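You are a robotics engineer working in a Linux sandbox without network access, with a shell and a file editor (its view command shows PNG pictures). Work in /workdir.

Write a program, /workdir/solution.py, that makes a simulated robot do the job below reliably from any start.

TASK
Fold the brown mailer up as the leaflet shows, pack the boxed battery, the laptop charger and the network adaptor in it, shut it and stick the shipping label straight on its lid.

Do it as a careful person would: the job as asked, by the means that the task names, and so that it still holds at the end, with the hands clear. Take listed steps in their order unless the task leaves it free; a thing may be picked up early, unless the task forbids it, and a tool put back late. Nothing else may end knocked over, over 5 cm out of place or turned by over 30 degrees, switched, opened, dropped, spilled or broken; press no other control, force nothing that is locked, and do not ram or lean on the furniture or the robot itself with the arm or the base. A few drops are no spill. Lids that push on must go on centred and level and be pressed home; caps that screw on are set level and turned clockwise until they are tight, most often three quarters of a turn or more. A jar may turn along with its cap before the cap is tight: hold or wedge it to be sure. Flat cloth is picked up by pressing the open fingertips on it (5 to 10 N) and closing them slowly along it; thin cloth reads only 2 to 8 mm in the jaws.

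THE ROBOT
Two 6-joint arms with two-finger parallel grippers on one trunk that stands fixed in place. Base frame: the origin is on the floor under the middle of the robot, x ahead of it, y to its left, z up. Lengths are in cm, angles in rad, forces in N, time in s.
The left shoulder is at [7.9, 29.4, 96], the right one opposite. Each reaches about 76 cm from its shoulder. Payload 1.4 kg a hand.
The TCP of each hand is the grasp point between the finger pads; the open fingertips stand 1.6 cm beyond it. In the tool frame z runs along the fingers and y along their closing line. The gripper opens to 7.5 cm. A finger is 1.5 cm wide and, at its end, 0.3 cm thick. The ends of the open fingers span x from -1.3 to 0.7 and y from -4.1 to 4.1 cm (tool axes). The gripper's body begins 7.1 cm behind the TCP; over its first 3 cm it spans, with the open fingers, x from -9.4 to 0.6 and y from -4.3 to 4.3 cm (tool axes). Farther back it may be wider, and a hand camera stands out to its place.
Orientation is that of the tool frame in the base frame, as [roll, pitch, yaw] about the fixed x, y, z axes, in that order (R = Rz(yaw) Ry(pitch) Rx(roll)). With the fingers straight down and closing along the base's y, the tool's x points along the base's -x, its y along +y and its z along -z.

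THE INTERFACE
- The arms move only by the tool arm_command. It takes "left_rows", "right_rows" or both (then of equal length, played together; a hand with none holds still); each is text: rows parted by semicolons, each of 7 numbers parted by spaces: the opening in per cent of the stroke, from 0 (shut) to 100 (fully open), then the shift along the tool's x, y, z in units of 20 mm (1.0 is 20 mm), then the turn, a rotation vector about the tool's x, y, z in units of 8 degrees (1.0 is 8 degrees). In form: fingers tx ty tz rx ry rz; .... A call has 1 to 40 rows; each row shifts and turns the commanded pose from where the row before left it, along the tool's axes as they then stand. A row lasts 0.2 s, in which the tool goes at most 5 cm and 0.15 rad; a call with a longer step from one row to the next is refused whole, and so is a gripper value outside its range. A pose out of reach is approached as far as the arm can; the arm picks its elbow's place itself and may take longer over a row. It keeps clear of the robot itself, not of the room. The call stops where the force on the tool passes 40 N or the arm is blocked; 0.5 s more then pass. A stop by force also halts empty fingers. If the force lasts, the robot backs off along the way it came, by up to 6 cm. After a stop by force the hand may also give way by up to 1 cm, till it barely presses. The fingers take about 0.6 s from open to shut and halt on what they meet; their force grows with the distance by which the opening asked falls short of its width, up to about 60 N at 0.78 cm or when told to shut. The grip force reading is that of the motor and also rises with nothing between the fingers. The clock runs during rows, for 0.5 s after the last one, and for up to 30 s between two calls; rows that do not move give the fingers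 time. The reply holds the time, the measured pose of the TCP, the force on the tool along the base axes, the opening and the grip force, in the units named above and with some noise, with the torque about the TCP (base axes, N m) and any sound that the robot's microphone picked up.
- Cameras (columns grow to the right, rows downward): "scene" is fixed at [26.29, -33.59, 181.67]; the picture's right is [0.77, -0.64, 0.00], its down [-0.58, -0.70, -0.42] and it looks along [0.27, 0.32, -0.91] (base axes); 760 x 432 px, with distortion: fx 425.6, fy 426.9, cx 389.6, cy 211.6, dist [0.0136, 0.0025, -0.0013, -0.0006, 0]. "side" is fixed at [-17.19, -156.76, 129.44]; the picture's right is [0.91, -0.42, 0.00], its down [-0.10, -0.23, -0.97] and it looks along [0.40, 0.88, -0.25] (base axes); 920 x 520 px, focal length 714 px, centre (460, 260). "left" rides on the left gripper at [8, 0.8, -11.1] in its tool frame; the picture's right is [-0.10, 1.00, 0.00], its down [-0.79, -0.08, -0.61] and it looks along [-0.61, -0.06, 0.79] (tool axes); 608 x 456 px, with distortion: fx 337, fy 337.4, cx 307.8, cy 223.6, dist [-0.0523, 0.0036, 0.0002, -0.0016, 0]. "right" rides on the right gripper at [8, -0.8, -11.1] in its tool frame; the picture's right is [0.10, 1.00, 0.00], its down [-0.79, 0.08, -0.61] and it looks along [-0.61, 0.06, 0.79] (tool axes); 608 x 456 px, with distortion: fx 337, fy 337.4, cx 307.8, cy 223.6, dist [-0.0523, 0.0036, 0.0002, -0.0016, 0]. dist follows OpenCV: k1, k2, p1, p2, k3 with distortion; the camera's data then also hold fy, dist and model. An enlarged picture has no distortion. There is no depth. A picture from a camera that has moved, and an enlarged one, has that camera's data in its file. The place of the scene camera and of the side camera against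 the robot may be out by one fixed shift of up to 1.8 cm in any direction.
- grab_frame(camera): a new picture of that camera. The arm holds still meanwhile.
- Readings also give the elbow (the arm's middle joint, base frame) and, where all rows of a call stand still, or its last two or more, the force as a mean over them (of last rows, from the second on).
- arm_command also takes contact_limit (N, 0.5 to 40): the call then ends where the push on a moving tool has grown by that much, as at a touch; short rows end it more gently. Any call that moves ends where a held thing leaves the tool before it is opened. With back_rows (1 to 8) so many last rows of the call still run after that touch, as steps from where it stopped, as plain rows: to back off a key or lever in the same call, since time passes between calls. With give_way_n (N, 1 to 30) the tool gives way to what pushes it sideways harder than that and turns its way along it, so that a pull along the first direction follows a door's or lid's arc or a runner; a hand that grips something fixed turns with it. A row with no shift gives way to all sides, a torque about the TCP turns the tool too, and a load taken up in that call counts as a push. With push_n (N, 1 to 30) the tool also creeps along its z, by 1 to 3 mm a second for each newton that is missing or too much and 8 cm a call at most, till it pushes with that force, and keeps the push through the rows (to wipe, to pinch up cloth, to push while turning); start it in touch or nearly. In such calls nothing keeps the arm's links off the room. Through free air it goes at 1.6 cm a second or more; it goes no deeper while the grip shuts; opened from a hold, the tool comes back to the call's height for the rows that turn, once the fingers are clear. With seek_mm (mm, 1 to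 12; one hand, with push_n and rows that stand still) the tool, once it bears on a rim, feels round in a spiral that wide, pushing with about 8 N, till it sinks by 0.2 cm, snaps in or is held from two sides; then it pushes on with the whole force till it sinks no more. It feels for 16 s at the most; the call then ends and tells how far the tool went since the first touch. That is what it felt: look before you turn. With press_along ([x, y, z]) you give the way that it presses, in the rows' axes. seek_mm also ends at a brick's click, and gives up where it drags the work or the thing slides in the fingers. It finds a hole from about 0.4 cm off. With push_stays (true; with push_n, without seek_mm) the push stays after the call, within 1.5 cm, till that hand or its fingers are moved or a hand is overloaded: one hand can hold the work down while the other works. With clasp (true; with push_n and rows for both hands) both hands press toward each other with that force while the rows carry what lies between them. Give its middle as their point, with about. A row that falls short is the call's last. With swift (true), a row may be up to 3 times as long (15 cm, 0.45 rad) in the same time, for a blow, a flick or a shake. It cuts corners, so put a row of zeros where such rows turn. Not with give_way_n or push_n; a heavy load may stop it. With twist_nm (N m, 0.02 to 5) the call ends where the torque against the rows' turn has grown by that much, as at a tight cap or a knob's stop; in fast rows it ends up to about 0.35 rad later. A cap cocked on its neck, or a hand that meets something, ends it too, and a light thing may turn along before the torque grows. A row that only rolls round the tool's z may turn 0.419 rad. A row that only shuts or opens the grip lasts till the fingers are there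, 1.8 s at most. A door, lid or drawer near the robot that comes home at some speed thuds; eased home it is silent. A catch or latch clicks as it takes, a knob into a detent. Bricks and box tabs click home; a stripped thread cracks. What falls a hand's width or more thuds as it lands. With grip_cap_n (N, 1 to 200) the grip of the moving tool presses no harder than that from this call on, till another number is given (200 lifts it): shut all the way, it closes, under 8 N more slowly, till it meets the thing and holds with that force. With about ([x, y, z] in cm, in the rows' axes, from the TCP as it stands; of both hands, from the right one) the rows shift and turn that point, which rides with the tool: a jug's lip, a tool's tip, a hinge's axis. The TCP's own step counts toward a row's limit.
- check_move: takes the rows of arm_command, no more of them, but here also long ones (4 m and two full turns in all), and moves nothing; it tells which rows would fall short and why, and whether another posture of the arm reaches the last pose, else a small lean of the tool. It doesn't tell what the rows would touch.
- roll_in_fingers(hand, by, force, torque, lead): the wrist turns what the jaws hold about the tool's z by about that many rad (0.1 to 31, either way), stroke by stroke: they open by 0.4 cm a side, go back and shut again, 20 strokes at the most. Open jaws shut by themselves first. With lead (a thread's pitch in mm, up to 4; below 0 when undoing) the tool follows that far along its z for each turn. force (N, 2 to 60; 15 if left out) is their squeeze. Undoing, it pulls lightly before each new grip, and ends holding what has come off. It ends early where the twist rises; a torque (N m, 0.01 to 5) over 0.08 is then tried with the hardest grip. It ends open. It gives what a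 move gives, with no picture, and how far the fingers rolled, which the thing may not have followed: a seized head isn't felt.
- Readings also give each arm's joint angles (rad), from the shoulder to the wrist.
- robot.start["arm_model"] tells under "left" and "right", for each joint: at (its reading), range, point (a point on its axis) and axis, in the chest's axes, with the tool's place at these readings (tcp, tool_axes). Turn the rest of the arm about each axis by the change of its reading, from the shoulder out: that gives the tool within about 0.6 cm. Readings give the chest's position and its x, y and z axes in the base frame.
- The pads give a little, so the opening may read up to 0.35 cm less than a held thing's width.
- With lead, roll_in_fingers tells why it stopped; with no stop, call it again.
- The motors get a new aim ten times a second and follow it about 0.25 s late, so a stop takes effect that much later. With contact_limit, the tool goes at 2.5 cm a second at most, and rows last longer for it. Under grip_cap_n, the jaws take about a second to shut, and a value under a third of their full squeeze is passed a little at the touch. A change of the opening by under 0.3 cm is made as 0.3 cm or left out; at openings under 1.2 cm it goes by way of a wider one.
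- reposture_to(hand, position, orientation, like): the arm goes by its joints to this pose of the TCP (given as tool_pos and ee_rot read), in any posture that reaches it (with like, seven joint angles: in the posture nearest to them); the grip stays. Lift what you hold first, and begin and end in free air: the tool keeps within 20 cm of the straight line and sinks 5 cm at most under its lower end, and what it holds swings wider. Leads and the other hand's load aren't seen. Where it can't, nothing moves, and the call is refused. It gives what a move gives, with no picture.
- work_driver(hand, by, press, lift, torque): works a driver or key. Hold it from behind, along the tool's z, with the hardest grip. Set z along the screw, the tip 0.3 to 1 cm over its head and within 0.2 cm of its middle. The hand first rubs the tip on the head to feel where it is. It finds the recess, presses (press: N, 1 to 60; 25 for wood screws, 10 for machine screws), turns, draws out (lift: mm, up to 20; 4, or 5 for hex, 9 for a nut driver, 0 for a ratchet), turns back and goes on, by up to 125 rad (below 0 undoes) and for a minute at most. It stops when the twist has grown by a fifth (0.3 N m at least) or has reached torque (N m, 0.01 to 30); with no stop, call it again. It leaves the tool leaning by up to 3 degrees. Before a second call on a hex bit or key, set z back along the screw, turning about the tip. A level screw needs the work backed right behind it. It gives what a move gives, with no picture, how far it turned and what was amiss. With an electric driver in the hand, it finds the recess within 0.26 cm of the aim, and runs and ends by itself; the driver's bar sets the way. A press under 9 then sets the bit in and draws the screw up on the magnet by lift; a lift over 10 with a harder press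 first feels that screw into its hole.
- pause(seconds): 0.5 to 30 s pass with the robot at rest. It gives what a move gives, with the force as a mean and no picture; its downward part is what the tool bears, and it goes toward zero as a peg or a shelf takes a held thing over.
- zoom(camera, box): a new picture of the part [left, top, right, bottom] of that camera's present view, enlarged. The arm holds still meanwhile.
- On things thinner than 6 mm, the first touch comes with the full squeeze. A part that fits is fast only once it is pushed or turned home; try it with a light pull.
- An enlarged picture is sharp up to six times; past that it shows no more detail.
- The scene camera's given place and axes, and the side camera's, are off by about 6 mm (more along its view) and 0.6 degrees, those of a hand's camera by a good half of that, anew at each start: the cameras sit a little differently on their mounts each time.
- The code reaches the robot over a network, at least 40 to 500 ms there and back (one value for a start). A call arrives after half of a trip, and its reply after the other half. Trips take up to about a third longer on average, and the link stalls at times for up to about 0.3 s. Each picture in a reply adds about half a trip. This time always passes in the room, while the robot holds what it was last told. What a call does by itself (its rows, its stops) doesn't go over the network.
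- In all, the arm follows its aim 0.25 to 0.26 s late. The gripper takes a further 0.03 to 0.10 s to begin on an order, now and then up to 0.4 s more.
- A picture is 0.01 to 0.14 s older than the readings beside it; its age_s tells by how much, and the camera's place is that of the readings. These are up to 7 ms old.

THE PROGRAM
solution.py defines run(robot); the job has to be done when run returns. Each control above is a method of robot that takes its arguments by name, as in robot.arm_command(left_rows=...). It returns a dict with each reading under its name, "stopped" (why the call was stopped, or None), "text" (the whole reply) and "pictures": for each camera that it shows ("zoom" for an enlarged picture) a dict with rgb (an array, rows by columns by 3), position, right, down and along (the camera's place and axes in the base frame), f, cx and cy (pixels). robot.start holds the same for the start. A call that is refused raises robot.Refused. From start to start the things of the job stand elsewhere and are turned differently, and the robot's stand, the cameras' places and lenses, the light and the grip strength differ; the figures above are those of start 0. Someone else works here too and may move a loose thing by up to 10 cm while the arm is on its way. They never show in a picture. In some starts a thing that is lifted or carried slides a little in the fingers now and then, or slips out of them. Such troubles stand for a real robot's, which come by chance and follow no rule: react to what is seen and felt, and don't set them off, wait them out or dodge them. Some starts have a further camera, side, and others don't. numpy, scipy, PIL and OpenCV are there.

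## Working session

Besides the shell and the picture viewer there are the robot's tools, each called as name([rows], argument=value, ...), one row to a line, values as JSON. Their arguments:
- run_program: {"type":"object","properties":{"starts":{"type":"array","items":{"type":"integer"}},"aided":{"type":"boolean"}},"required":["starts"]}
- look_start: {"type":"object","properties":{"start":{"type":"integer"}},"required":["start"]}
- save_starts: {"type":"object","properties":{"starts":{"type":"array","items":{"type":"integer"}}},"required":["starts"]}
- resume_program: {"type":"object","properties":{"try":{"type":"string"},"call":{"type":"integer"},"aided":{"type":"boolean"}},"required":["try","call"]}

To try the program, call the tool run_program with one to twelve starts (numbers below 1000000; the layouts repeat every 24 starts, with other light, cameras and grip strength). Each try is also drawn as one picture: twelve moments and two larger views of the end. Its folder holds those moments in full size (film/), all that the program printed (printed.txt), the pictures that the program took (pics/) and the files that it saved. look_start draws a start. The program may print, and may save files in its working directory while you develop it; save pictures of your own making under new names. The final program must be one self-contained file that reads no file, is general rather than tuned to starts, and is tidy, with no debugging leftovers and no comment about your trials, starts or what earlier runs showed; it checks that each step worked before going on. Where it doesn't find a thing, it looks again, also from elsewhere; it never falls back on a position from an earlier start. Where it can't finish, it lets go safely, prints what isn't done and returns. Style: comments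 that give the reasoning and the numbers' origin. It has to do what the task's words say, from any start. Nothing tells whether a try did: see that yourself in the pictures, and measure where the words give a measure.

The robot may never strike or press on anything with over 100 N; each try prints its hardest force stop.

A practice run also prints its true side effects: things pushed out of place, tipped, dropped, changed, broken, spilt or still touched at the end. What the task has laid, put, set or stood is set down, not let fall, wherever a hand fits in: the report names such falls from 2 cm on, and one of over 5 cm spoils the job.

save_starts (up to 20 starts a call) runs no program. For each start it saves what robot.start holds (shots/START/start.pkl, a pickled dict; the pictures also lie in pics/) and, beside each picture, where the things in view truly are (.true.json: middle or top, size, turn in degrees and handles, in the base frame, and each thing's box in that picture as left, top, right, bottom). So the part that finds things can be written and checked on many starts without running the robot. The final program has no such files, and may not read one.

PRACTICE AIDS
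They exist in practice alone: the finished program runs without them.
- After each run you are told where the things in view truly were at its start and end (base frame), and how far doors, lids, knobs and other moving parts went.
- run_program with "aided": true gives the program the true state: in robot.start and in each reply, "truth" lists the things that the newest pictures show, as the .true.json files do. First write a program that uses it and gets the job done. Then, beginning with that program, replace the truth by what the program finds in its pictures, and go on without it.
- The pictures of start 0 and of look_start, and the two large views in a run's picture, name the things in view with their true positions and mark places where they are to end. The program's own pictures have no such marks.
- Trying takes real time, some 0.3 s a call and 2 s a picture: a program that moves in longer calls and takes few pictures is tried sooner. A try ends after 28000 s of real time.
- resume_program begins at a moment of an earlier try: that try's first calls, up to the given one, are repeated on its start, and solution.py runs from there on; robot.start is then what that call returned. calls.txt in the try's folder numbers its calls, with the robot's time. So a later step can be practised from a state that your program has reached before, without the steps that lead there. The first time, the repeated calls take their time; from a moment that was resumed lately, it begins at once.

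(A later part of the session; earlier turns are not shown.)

```bash
cd /workdir; cat src/50_hand.py src/90_run.py
```

```text
# ---------------------------------------------------------------------------
# Working at the mailer. It is symmetric, so every move is written for the
# right hand in the mailer's frame and is mirrored for the left one. The leans
# come from a search for the most room between hand, panels and joint limits.
# ---------------------------------------------------------------------------
MIRROR, FLIP = np.diag([-1.0, 1, 1, 1]), np.diag([1.0, -1, 1, 1])
X, Y = np.eye(3)[:2]
UPRIGHT = {"front": 89, "back": 89}


def axes(tx, ty, az):
    """A lean: the fingers point down, swung tx degrees toward +X and ty toward +Y;
    the camera stands toward the front (az = 0), the right (90) or the left (-90)."""
    return rot([rad(ty), -rad(tx), 0]) @ frame(-UP, [math.sin(rad(az)), -math.cos(rad(az)), 0])


def tool(point, lean, tip=TIP):
    """The tool's pose that brings a point of it, by default the fingertips, to a point."""
    R = axes(*lean) if np.ndim(lean) == 1 else lean
    return pose(R, point - R @ tip)


def one_finger(point, lean, opening, toward):
    """The same for the pad of the finger that stands toward a direction."""
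    return tool(point, lean, TIP + Y * opening * STROKE / 2 * np.sign(tool(point, lean)[:3, 1] @ toward))


def on_panel(name, point, angles):
    return apply(panel_frames(angles)[name], point)


def mirror(side, T):
    return T if side == "right" else MIRROR @ T @ FLIP


class Hand:
    def __init__(self, cell, side):
        self.cell, self.arms, self.side = cell, cell.arms, side

    @property
    def other(self):
        return Hand(self.cell, OTHER[self.side])

    @property
    def aim(self):
        return mirror(self.side, inv(self.cell.B) @ self.arms.aim[self.side])

    @property
    def at(self):
        return mirror(self.side, inv(self.cell.B) @ self.arms.at(self.side))

    def lag(self, tip=TIP):
        return apply(self.aim, tip) - apply(self.at, tip)

    def own(self, part):
        return self.side + " " + part

    def placed(self, waypoint):
        if not isinstance(waypoint, tuple):
            return self.cell.B @ mirror(self.side, waypoint)
        T, push, *opening = waypoint
        if push is not None:
            push = np.reshape(push, (-1, 3))
            push = push * (1 if self.side == "right" else np.array([[-1, 1, 1], [1, -1, -1]])[:len(push)])
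            push = (push @ self.cell.B[:3, :3].T).ravel()
        return (self.placed(T), push, *opening)

    def move(self, waypoints, speed=15, opening=None, **options):
        self.arms.move(self.side, [self.placed(w) for w in waypoints], speed, opening, **options)

    def go(self, T, opening, **options):
        if solve_arm(self.side, self.placed(T))[1] < 0:
            self.cell.needs.append((self.side, T))  # the next try begins by making room for it
        self.cell.go(self.side, self.placed(T), opening, **options)

    def set_opening(self, opening, rows=3, **options):
        self.arms.set_opening(self.side, opening, rows, **options)

    def draw_off(self, step, speed=12):
        """Take the push off, then step away."""
        self.move([self.aim, shifted(self.aim, step)], speed)

    def leave(self, step):
        self.draw_off(step)
        self.cell.go_home(self.side)

    def press(self, T, force, opening=0):
        """Hold the card down on the table with the fingertips."""
        if self.arms.push[self.side].any():
            if np.linalg.norm(self.aim - T) < 3:
                return
            self.draw_off(UP * 4)
        self.go(shifted(T, UP * 4), opening, margin=1.5)
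        self.move([shifted(T, UP * 1.2), T, (T, -force * UP)], 6)


class Fold:
    """Turning a crease with fingertips that bear on one point of a panel beyond it. The moment (N cm) is what
    the crease resists with at a right angle. Card springs back to about 0.57 of the angle it was bent to."""

    def __init__(self, crease, panel, point, leans, moment, rest=(), tip=TIP):
        self.crease, self.panel, self.point, self.leans, self.tip = crease, panel, point, leans, tip
        self.rest = dict(rest)
        _, pivot, axis, _ = PANELS[crease]
        self.force = moment / abs(np.cross([*axis, 0], np.subtract(point, [*pivot, 0]))[2])

    def frame(self, angle):
        return panel_frames({**self.rest, self.crease: angle})[self.panel]

    def pose(self, angle):
        point = apply(self.frame(angle), self.point)
        point[2] = max(point[2], 0.25)
        return tool(point, between(angle, list(self.leans), list(self.leans.values())), self.tip)

    def at(self, angle, effort):
        return self.pose(angle), self.frame(angle)[:3, 2] * self.force * effort

    def sweep(self, *marks):
        """Waypoints every 6 degrees through marks of (angle, share of the moment)."""
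        return [self.at(*mark) for a, b in zip(marks, marks[1:])
                for mark in np.linspace(a, b, int(abs(b[0] - a[0]) / 6) + 2)]

    def lead(self, hand, first, last, efforts, most=14):
        """A sweep in stages, each of which adds to the push what the hand lagged behind in the one before."""
        extra = np.zeros(3)

        def pushed(angle):
            T, push = self.at(angle, np.interp(angle, *efforts))
            push = push + self.frame(angle)[:3, :3] @ extra
            return T, push * min(1, most / np.linalg.norm(push))

        stages = np.linspace(first, last, math.ceil(abs(last - first) / 15) + 1)
        for a, b in zip(stages, stages[1:]):
            for attempt in range(3):
                hand.move([pushed(c) for c in (np.linspace(a, b, 4)[1:] if attempt == 0 else [b])], 8)
                lag = hand.lag(self.tip) @ self.frame(b)[:3, :3]
                extra += 2 * (lag - np.clip(lag, -0.15, 0.15))
                if np.linalg.norm(lag) < 0.6:
                    break


def until(cell, what, done, attempt, look, tries=3):
    """Do a step, look at what came of it, and do it again if need be."""
    for count in range(tries):
        try:
            if count and cell.needs:
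                make_room(cell, cell.needs)
            attempt(count)
        except Trouble as trouble:
            note("again", what, trouble)
            cell.back_off()
        look()
        if done():
            return
    raise Trouble("could not " + what)


def fold_until(cell, what, least, others, attempt):
    """The same for a step that has to leave some creases at no less than some angles, and may move others."""
    until(cell, what, lambda: all(cell.angles[name] >= angle for name, angle in least.items()), attempt,
          lambda: inspect(cell, [*least, *others]), 4)


# ---------------------------------------------------------------------------
# The job
# ---------------------------------------------------------------------------
def get_ready(cell):
    for tries_left in (2, 1, 0):
        try:
            look_round(cell)
            calibrate(cell)
            # With the scene camera put right, everything is measured again.
            return look_round(cell)
        except Trouble as trouble:
            note("again", trouble)
            if not tries_left:
                raise
            cell.back_off()


def fold_in_ears(cell):
    fold_ears(cell, Hand(cell, "left"), ("front", "back"))
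    fold_ears(cell, Hand(cell, "right"), ("back", "front"))


def fold_ends(cell):
    """A locked end makes the mailer too stiff to get under the other one, so both are raised first."""
    for side in ("right", "left"):
        raise_end(cell, Hand(cell, side))
    for side in ("left", "right"):
        roll_end(cell, Hand(cell, side))


def pack_all(cell):
    open_wide(cell)
    for name in BERTHS:
        pack(cell, name)


STEPS = {"find the things": get_ready, "fold up the front and back walls": fold_walls, "fold in the ears": fold_in_ears,
         "fold and lock the end walls": fold_ends, "pack the three items": pack_all, "shut the mailer": close_up,
         "stick on the label": stick_label}


def run(robot):
    cell, todo = Cell(robot), list(STEPS)
    try:
        while todo:
            STEPS[todo[0]](cell)
            del todo[0]
    except (Trouble, robot.Refused) as trouble:
        print("Stopped: %s. Not done: %s." % (trouble, "; ".join(todo)))
        cell.back_off()
    else:
        print("The mailer is folded, packed, shut and labelled.")
```

```bash
cd /workdir; cat src/48_track.py src/56_place.py src/40_cell.py
```

```text
# ---------------------------------------------------------------------------
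# Seeing where the mailer lies and how far its creases are folded
# ---------------------------------------------------------------------------
TRAVEL = {"front": (0, 100), "back": (0, 100), "lid": (-40, 92), "flap": (-10, 110), "ear": (-25, 115),
          "outer": (0, 90), "inner": (0, 92), "wing": (-10, 110)}
# Where a hand's camera looks from, in the mailer's frame: along its length, and into it from the front.
EYES = ((40, -6, 26), (18, -19, 36))


def covered(views, parts):
    """The cardboard that the parts cover in some pictures, less all else that they cover (cm2)."""
    return sum(np.vdot(view.shadow(parts), view.maps["brown"] * view.clear) / view.scale(parts[0][1][:3, 3]) ** 2
               for view in views)


def likeness(views, B, angles):
    parts = mailer_parts(B, angles)
    return covered(views, parts) + sum(view.edge_support(parts) for view in views)


def fit_mailer(views, B, angles, free, reaches):
    """Refine a state that is nearly right. Any crease may have given a little, the free ones a lot."""
    def state(x):
        return flat_pose(*x[:3], TABLE_Z), dict(zip(CREASES, x[3:]))

    x = np.concatenate([level(B), [angles[name] for name in CREASES]])
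    sigma = [1, 1, 0.08] + [6 if name in free else 1.0 for name in CREASES]
    return state(fit_outline(views, lambda x: mailer_parts(*state(x)), "brown", x, sigma, reaches)[0])


def seek_mailer(view, B, angles):
    """The mailer's rough pose from the scene camera, even if it has been pushed or turned a good way.
    From so far off a shift on the table is a plain shift in the picture."""
    shrink, middle, best = view.scale(B[:3, 3]) / 1.5, apply(B, (0, 3, 0)), (-np.inf, B)

    def small(image):
        return cv2.resize(image, None, fx=1 / shrink, fy=1 / shrink, interpolation=cv2.INTER_AREA)

    brown = np.pad(small(view.maps["brown"] * view.clear), 24)
    for turn in np.radians(np.arange(-48, 49, 4)):
        turned = about(middle, UP * turn) @ B
        _, top, _, corner = cv2.minMaxLoc(cv2.matchTemplate(brown, small(view.shadow(mailer_parts(turned, angles))), cv2.TM_CCORR))
        ray = view.rays(view.project(middle)[None] + (np.array(corner) - 24) * shrink)[0]
        step = view.T[:3, 3] + ray * (middle[2] - view.T[2, 3]) / ray[2] - middle
        best = max(best, (top, shifted(turned, step)), key=lambda option: option[0])
    return best[1]


def place_mailer(views, B, angles, held):
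    """The mailer's pose; the first picture is the scene camera's. Only a loose mailer can have gone far."""
    near = fit_mailer(views, B, angles, (), (2.5, 1.2, 0.6))[0]
    if held:
        return near
    far = fit_mailer(views, seek_mailer(views[0], B, angles), angles, (), (2.5, 1.2, 0.6))[0]
    # A panel that isn't folded as expected would also fit a little better elsewhere.
    return far if likeness(views, far, angles) > likeness(views, near, angles) + 25 * len(views) else near


def scan_creases(views, B, expected, creases):
    """Try the creases over their whole travel. One that doesn't show stays as it was expected."""
    def settings(name, step):
        # The top of an end wall is so narrow that its two creases count as one.
        low, high = TRAVEL[name.split()[-1]]
        return [dict.fromkeys([name, name.replace("inner", "top")], a) for a in np.arange(low, high + 1.0, step)]

    def worth(angles):
        return likeness(views, B, angles) - 0.25 * sum(min(abs(angles[name] - expected[name]), 30) for name in creases)

    def one_by_one(angles):
        for name in creases:
            angles = max([angles] + [{**angles, **setting} for setting in settings(name, 5)], key=worth)
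        return angles

    options = [one_by_one(expected)]
    for a, b in (("back", "lid"), ("lid", "flap"), ("left outer", "left inner"), ("right outer", "right inner")):
        if a in creases and b in creases:
            grid = [{**options[0], **first, **second} for first in settings(a, 10) for second in settings(b, 10)]
            grid.sort(key=lambda angles: -covered(views, mailer_parts(B, angles)))
            options.append(one_by_one(max(grid[:15], key=worth)))
    return max(options, key=worth)


def track(views, B, angles, creases, held):
    B = place_mailer(views, B, angles, held)
    B = fit_mailer(views, B, angles, creases, (1.2, 0.6))[0]
    angles = scan_creases(views, B, angles, [name for name in CREASES if name in creases and "top" not in name])
    return fit_mailer(views, B, angles, creases, (1.0, 0.5, 0.4))


def watch(cell, side, eye):
    return cell.peer(side, *apply(cell.B, np.multiply([eye, (3, 2, 7)], (1 if side == "right" else -1, 1, 1))))


def views_of_load(cell, side, eye):
    """Pictures of what one hand holds over the mailer, from above and from the other hand.
    Each is put right by the mailer in it, so no error of a camera or an arm is left between the two."""
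    views = [cell.look_down(square_round(cell.B @ pose(p=UP * 8), 17)), watch(cell, OTHER[side], eye)]
    cell.go_home(OTHER[side])
    views = [view for view in views if view is not None]
    for view in views:
        view.T = cell.B @ inv(fit_mailer([view], cell.B, cell.angles, (), (1.2, 0.6, 0.4))[0]) @ view.T
    return views


def inspect(cell, creases, again=True):
    """Bring the mailer's place up to date, and the angles of some creases."""
    free = [side for side in SIDES if not cell.arms.push[side].any() and side not in (cell.pinching, cell.holding)]
    held, expected = len(free) < 2, cell.B
    try:
        for side in free:
            cell.go_home(side)
        views = [cell.look_down(square_round(cell.B @ pose(p=(0, 5, 4)), 29))]
        # The hands go round the mailer where it truly is.
        cell.B = place_mailer(views, expected, cell.angles, held)
        for side in free if creases else ():
            views += [watch(cell, side, eye) for eye in EYES[:3 - len(free)]]
            cell.go_home(side)
        views = [view for view in views if view is not None]
        B, angles = track(views, expected, cell.angles, creases, held)
        audit(cell, views, B, angles, creases, held, expected)
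        if sum(view.agreement(mailer_parts(B, angles), "brown", 0.5)[0] for view in views) < 25:
            raise Trouble("the mailer does not look as it should")
        cell.B, cell.angles = B, angles
    except Trouble as trouble:
        if not again:
            raise
        # With both hands off it, the mailer is seen better and from more sides.
        note("again look", trouble)
        cell.back_off()
        inspect(cell, creases or ["back", "lid"], False)


# ---------------------------------------------------------------------------
# Making room: before each step the mailer is brought to a place where the
# hands can do that step, and the items are moved out of their way
# ---------------------------------------------------------------------------
PIVOT = pose(p=(0, 3, 0))  # the blank needs the least room when it turns about this point
NOTCH = np.array([12.9, 12.55, 0.1])  # between a back ear and a wing, where the gap is 2.6 cm wide


def low_rim(angles):
    rim = rim_of(mailer_parts(pose(), angles))[::2]
    return rim[rim[:, 2] < 9]


def work_balls(B, needs):
    """The arms at the poses that a step needs (pairs of a side and a pose), and their room to the joints' ends."""
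    solved = [(side, *solve_arm(side, B @ mirror(side, T))) for side, T in needs]
    return (np.vstack([arm_balls(side, q, hand_balls(side, 20)) for side, q, _ in solved]),
            15 * min(room for _, _, room in solved))


def best_place(cell, needs, lenience=0.0):
    """The place with the best margins for a step, and what it is worth; the present one if that is nearly as good."""
    floor, planes, rim = Floor(cell, cell.fixtures()), planes_of(cell.fixtures()), low_rim(cell.angles)

    def worth(B):
        # The front crease has to lie on the table. A finger that starts just off the table would catch on its edge.
        margin = min(floor.gap(apply(B, rim)), floor.inside(apply(B, [(-10, -4.9, 0), (10, -4.9, 0)])) + 1.5)
        if cell.angles["front"] < 10:
            margin = min(margin, abs(floor.inside(apply(B, (0, -12.9, 0)))) + 0.6)
        if margin > 0:
            balls, room = work_balls(B, needs)
            margin = min(margin, room, gap_to_trunk(balls) + 1.5, gaps(balls, planes).min())
        return min(margin, 3) - 0.02 * np.linalg.norm((level(B) - (41, 0, -math.pi / 2)) * (1, 1, 20))

    here = worth(cell.B)
    if here > 2 - lenience:
        return cell.B, here
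    places = [flat_pose(x, y, rad(yaw), TABLE_Z) for x in np.arange(36, 46, 1.5) for y in np.arange(-10, 18, 2.5)
              for yaw in range(-110, -64, 7)]
    best = max(places, key=worth)
    return (cell.B, here) if here > worth(best) - 0.7 - lenience else (best, worth(best))


def notches(B, signs):
    return {side: apply(B, NOTCH * (sign, 1, 1)) for side, sign in zip(SIDES, signs)}


def slide_path(cell, goal):
    """Closely spaced poses that take the mailer to the goal, past the feeder and the leaflet."""
    floor, rim, flat = Floor(cell, cell.fixtures()), low_rim(cell.angles), cell.angles["front"] < 20
    start, end = level(cell.B @ PIVOT), level(goal @ PIVOT)

    def pose_at(node):
        return flat_pose(*node, TABLE_Z) @ inv(PIVOT)

    def margin(node):
        B = pose_at(node)
        least = min(floor.gap(apply(B, rim)), floor.inside(apply(B, (0, 6 * flat, 0))) - 2)
        if not flat:
            return least
        tips = np.array(list(notches(B, (1, -1)).values()))
        reach = cdist(tips[:, :2], [s[:2] for s in SHOULDER.values()])
        return min(least, floor.inside(tips) - 0.5, floor.gap(tips) - 3,
                   66 - min(reach.diagonal().max(), reach[::-1].diagonal().max()))

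    def line(a, b):
        return np.linspace(a, b, math.ceil(np.linalg.norm((b - a)[:2]) / 1.4 + abs(b - a)[2] / 0.09) + 1)[1:]

    turn = wrap(end[2] - start[2])
    for wanted, turn in itertools.product((2.5, 1.2, 0.4), (turn, turn - math.copysign(2 * math.pi, turn))):
        end[2] = start[2] + turn
        tight = [margin(start), margin(end)]

        def free(node):
            return margin(node) > min(wanted, *(g - 0.6 + 0.1 * np.linalg.norm((node - e) * (1, 1, 15))
                                                for g, e in zip(tight, (start, end))))

        spots = [np.array([x, y, start[2] + turn * t]) for x in range(36, 57, 4) for y in range(-12, 13, 4)
                 for t in np.linspace(0, 1, 2 + int(abs(turn) / 0.7))]
        route = cheapest_route([start, end] + list(filter(free, spots)), (1, 1, 15), lambda a, b: all(map(free, line(a, b))))
        if route:
            return [cell.B] + [pose_at(node) for a, b in zip(route, route[1:]) for node in line(a, b)]
    raise Trouble("there is no room to slide the mailer")


def slide_blank(cell, path):
    """The fingertips of both hands stand in the blank's two notches and take it along, as far as they can reach."""
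    best = ((1, 0), None)
    for signs in ((1, -1), (-1, 1)):
        options = {side: [] for side in SIDES}
        for side, turn in itertools.product(SIDES, (0, 45, -45, 90, -90)):
            rate, points = cell.rater(side, 0, ["mailer"]), np.array([notches(B, signs)[side] for B in path])
            ways = [unit(points[min(k + 2, len(path) - 1)] - points[max(k - 2, 0)] + 1e-6) for k in range(len(path))]
            poses = [trailing(side, point, way, turn) for point, way in zip(points, ways)]
            options[side].append((poses, ways, [rate([T]) for T in poses],
                                  [arm_balls(side, solve_arm(side, T)[0], hand_balls(side, 0))[::2] for T in poses]))
        for left, right in itertools.product(*options.values()):
            apart = [gap_between(a, b) - 6 for a, b in zip(left[3], right[3])]
            margins = np.minimum.accumulate(np.min([left[2], right[2], apart], 0))
            count = int((margins > 0.8).sum())
            if (count, margins[count - 1]) > best[0]:
                best = ((count, margins[count - 1]), {s: list(zip(*o[:2]))[:count] for s, o in zip(SIDES, (left, right))})
    (count, _), track = best
    if count < 2:
        raise Trouble("the hands can't reach the blank")
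    note("slide", count, len(path), "%.1f" % best[0][1])
    arms, blank = cell.arms, mailer_parts(cell.B, {})
    for side in SIDES:
        cell.go(side, shifted(track[side][0][0], UP * 4), 0)
    if cell.look_down(corners_of(blank)).agreement(blank, "card", 0.7)[1] > 0.5:
        arms.move_both(lambda s: [shifted(track[s][0][0], UP)], 5)
        level_push = {s: arms.settle(s) * (1, 1, 0) for s in SIDES}
        arms.move_both(lambda s: [(track[s][0][0], level_push[s] - UP * force) for force in (0, 6)], 5)
        [say(Hand(cell, s), "down") for s in SIDES]
        # They have to bear on the table, or they would ride over the card. The push ahead makes up for their drag.
        arms.move_both(lambda s: [(T, 4 * (way - UP)) for T, way in track[s] + track[s][-1:] * 2], 8)
        cell.B = path[count - 1]
        [say(Hand(cell, s), "slid") for s in SIDES]
        arms.move_both(lambda s: [arms.at(s), shifted(arms.at(s), UP * 5)], 6)
    for side in SIDES:
        cell.go_home(side)


def slide_by_wall(cell, path, side):
    hand = Hand(cell, side)
    pinch(hand)
    held = on_front_wall(88)
    cell.arms.move(side, [B @ mirror(side, shifted(held, UP * 0.2)) for B in path + path[-1:] * 2], 8)
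    cell.B = path[-1]
    hand.move([(held, -15 * UP)])


def make_room(cell, needs, holder=None):
    cell.needs, slides = needs, 0
    for _ in range(12):
        # A slide ends within about 1 cm and 4 degrees, so there is no use in asking for the very best place.
        goal, worth = best_place(cell, needs, 0.4 * min(slides, 3))
        if goal is not cell.B or worth < 1.5: note("place", pp(cell.B), "->", pp(goal), "%.1f" % worth)
        path = [goal] if goal is cell.B else slide_path(cell, goal)
        balls = work_balls(goal, needs)[0]
        swept = [(slab, B @ T) for B in path for slab, T in mailer_parts(pose(), cell.angles) if T[2, 3] < 9]
        busy = Floor(cell, swept, balls[balls[:, 2] - balls[:, 3] < TABLE_Z + 3.5])
        in_the_way = [name for name, T in cell.items.items() if busy.gap(rim_of(item_parts(name, T))) < 1.2]
        try:
            if in_the_way:
                unpinch(cell)
                name = max(in_the_way, key=lambda name: ease_of_picking(cell, name, cell.items[name]) > 0)
                note("aside", name, pp(cell.items[name]))
                put_aside(cell, name, busy, goal)
                locate(cell, name)
                continue
            if goal is cell.B:
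                return
            slides += 1
            if cell.angles["front"] < 20:
                slide_blank(cell, path)
            else:
                slide_by_wall(cell, path, cell.pinching or holder or "left")
        except Trouble as trouble:
            note("again", trouble)
            cell.back_off()
            for name in set(ITEM_SIZES) - set(cell.packed):
                locate(cell, name)
        inspect(cell, [])
    raise Trouble("could not make room for the hands")


# ---------------------------------------------------------------------------
# The work cell: what is known to lie where, looking at it, and getting round it
# ---------------------------------------------------------------------------
def home_pose(side, y=36):
    """High up in front of the arm's own shoulder, where it hides little of the table."""
    return pose(frame([0.2, 0, -1], [-1, 0, 0]), (27, y if side == "left" else -y, 97))


class Cell:
    def __init__(self, robot):
        self.robot, self.arms = robot, Arms(robot)
        self.rng = np.random.default_rng(0)
        self.overhead = View(robot.start["pictures"]["scene"])
        self.overhead_error = np.zeros(6)
        self.table = (20.0, 90.0, -60.0, 60.0)  # least and greatest x and y
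        self.B, self.angles = None, dict.fromkeys(CREASES, 0.0)
        self.items, self.label, self.leaflet = {}, None, []
        self.packed = []
        self.pinching, self.pinched = None, None  # the hand that holds the mailer, and by which panel
        self.holding = None  # the hand that carries an item
        self.needs = []  # pairs of a side and a pose at the mailer that the present step calls for

    # ----- pictures -----
    def overhead_pose(self, given, error):
        return shifted(about(given[:3, 3], error[:3]), error[3:]) @ given

    def mask_robot(self, view, own=None):
        for side in SIDES:
            upper = placed(chain(side, solve_arm(side, self.arms.at(side))[0])[1], UPPER_ARM)
            view.hide(np.vstack([self.arms.balls(side), upper]) + (0, 0, 0, 0.1 if side == own else 0.8))
        if own:
            view.clear[max(0, round(view.c[1] + 0.31 * view.f[1])):] = 0  # the gripper's rails
        return view

    def look_down(self, points=None):
        """A picture from the scene camera, enlarged to these points."""
        if points is None:
            view = View(self.robot.grab_frame(camera="scene")["pictures"]["scene"])
        else:
            pixels = self.overhead.project(points, self.overhead_pose(self.overhead.T, self.overhead_error))
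            low = np.clip(pixels.min(0) - 8, 0, self.overhead.size - 40)
            high = np.clip(pixels.max(0) + 8, low + 40, self.overhead.size)
            view = View(self.robot.zoom(camera="scene", box=[*low.tolist(), *high.tolist()])["pictures"]["zoom"])
        view.given, view.whole = view.T, points is None
        view.T = self.overhead_pose(view.given, self.overhead_error)
        return self.mask_robot(view)

    def look_from(self, side):
        """A picture from a hand's camera, once the arm has come to rest."""
        self.arms.wait(0.5)
        view = View(self.robot.grab_frame(camera=side)["pictures"][side])
        view.given, view.reading, view.whole = view.T, self.arms.reading(side), False
        view.T = self.arms.cal[side].camera_pose(view.reading, view.given)
        return self.mask_robot(view, side)

    def peer(self, side, eye, target):
        """A hand's picture of a point from about this place, or None if the arm can't get there."""
        gap, best = self.clearance(side, 0), (1.5, None)
        for roll in np.radians(np.arange(0, 360, 20)):
            # What the fingers leave free of the picture lies 24 degrees off their direction.
            R = frame(target - eye, UP) @ rot(UP * roll) @ rot([0, rad(24), 0])
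            T = pose(R, eye - R @ (8, 0, -11.1))
            q, room = solve_arm(side, T)
            worth = min(15 * room, gap(q) - 2, 4) + 0.3 * abs(math.cos(roll))
            if room > 0.1 and worth > best[0]:
                best = (worth, T)
        if best[1] is not None:
            self.go(side, best[1], 0, margin=3, speed=25)
            return self.look_from(side)

    # ----- keeping clear -----
    def fixtures(self):
        return self.leaflet + ([] if self.label is None else feeder_parts(self.label))

    def obstacles(self, without=()):
        parts = self.fixtures() + [(FEEDER, pose())]  # a stand-in on the floor, so that there is always one
        if "label" in without:
            parts = [part for part in parts if part[0] is not LABEL]
        if self.B is not None and "mailer" not in without:
            parts += mailer_parts(self.B, self.angles)
        return planes_of(parts + [p for name, T in self.items.items() if name not in without for p in item_parts(name, T)])

    def clearance(self, side, opening, without=(), load=None, working=False):
        """A function that tells how far the arm stays from everything, given its joint angles.
        At work the fingertips may touch the table, gaps near them count for more, and the other arm is left out."""
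        planes, other = self.obstacles(without), self.arms.balls(OTHER[side])
        hand = np.vstack([hand_balls(side, opening)] + ([] if load is None else [load]))
        from_tips = np.linalg.norm(np.abs(hand[:, :3] - TIP) - (0, opening * STROKE / 2, 0), axis=1)
        from_tips = np.pad(from_tips, (0, len(WRIST) + len(WRIST_LINK) + len(FOREARM)), constant_values=99)
        weight = 1 / np.clip(from_tips / 8, 0.3, 1) if working else 1

        def gap(q):
            balls = arm_balls(side, q, hand)
            _, y, z, r = balls.T
            table = z - r - TABLE_Z + 9 * working * (from_tips < 2)
            # Walls and furniture may stand right beside the table.
            room = 6 + min((y - r).min() - self.table[2], self.table[3] - (y + r).max())
            return min((np.minimum(gaps(balls, planes), table) * weight).min(), gap_to_trunk(balls) + 1, room,
                       np.inf if working else gap_between(balls, other) - 2)
        return gap

    def rater(self, side, opening, without=()):
        """A function that rates working poses by their least margin (cm; 1 rad to a joint's end counts as 15)."""
        gap = self.clearance(side, opening, without, working=True)

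        def rate(poses):
            solved = [solve_arm(side, T) for T in poses]
            room = 15 * min(room for _, room in solved)
            return room if room < 0 else min(room, *(gap(q) for q, _ in solved))
        return rate

    def go(self, side, T, opening=None, margin=2.5, speed=22, without=(), load=None):
        """Through free air to a pose, along straight lines in joint space, which never leave the arm's reach."""
        opening = self.arms.opening[side] if opening is None else opening
        gap, start = self.clearance(side, opening, without, load), self.arms.aim[side]
        ends = [solve_arm(side, E)[0] for E in (start, T)]
        if solve_arm(side, T)[1] < 0:
            raise Trouble("the %s hand can't reach its work" % side)
        tight = [gap(q) for q in ends]

        def free(q):
            # Close to either end the way may be as narrow as that end is.
            return gap(q) > min(margin, *(g - 0.3 + 0.15 * np.linalg.norm((q - e) * LEVERS) for g, e in zip(tight, ends)))

        def line(a, b, step):
            return np.linspace(a, b, math.ceil(np.linalg.norm((b - a) * LEVERS) / step) + 1)[1:]

        nodes = list(ends)
        for E, d in itertools.product((start, T), (3, 7, 14)):
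            for way in (UP, -E[:3, 2], UP - E[:3, 2], (-1, 0, 1), (0, 1 if side == "left" else -1, 0.5)):
                nodes.append(solve_arm(side, shifted(E, unit(way) * d))[0])
        nodes.append(solve_arm(side, home_pose(side))[0])
        route = None
        for extra in (0, 80):
            nodes += [nodes[self.rng.integers(len(nodes))] + self.rng.normal(0, 8, 6) / LEVERS for _ in range(extra)]
            nodes = ends + [q for q in nodes[2:] if solve_arm(side, chain(side, q)[-1])[1] > 0.1 and free(q)]
            route = route or cheapest_route(nodes, LEVERS, lambda a, b: all(map(free, line(a, b, 1.5))))
        if route is None:
            raise Trouble("the %s hand finds no free way" % side)
        waypoints = []
        for a, b in zip(route, route[1:]):
            # The arm cuts corners, so it rests for a row at each.
            waypoints += [chain(side, q)[-1] for q in (*line(a, b, speed * 0.19), b)]
        self.arms.move(side, waypoints + [T], speed, opening, carrying=load is not None)
        if np.linalg.norm(self.arms.lag(side)) > 2:
            self.arms.relax(side)
            raise Halted("the %s hand did not get where it was sent" % side)

    def go_home(self, side):
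        if np.linalg.norm(self.arms.aim[side] - home_pose(side)) > 0.1:
            self.go(side, home_pose(side), speed=25)

    def back_off(self):
        """After trouble: let go of everything, and draw both hands out along their fingers and away."""
        self.pinching = None
        for side in SIDES:
            for _ in range(3):
                try:
                    if self.holding == side:
                        self.holding, T = None, self.arms.aim[side]
                        if self.arms.width(side) > 1:
                            down = UP * (TABLE_Z + 0.7 - apply(T, TIP)[2])
                            self.arms.move(side, [shifted(T, down)], 3, contact_limit=12)
                    if self.arms.aim[side][2, 3] < TABLE_Z + 21:
                        self.arms.move(side, [self.arms.at(side)], 6)
                        if self.arms.width(side) > 0.15:
                            self.arms.set_opening(side, min(self.arms.width(side) / STROKE + 15, 100))
                        T = self.arms.aim[side]
                        self.arms.move(side, [shifted(T, -T[:3, 2] * 3), shifted(T, UP * 2 - T[:3, 2] * 6)], 6)
                    self.go_home(side)
                    break
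                except Trouble:
                    continue
```

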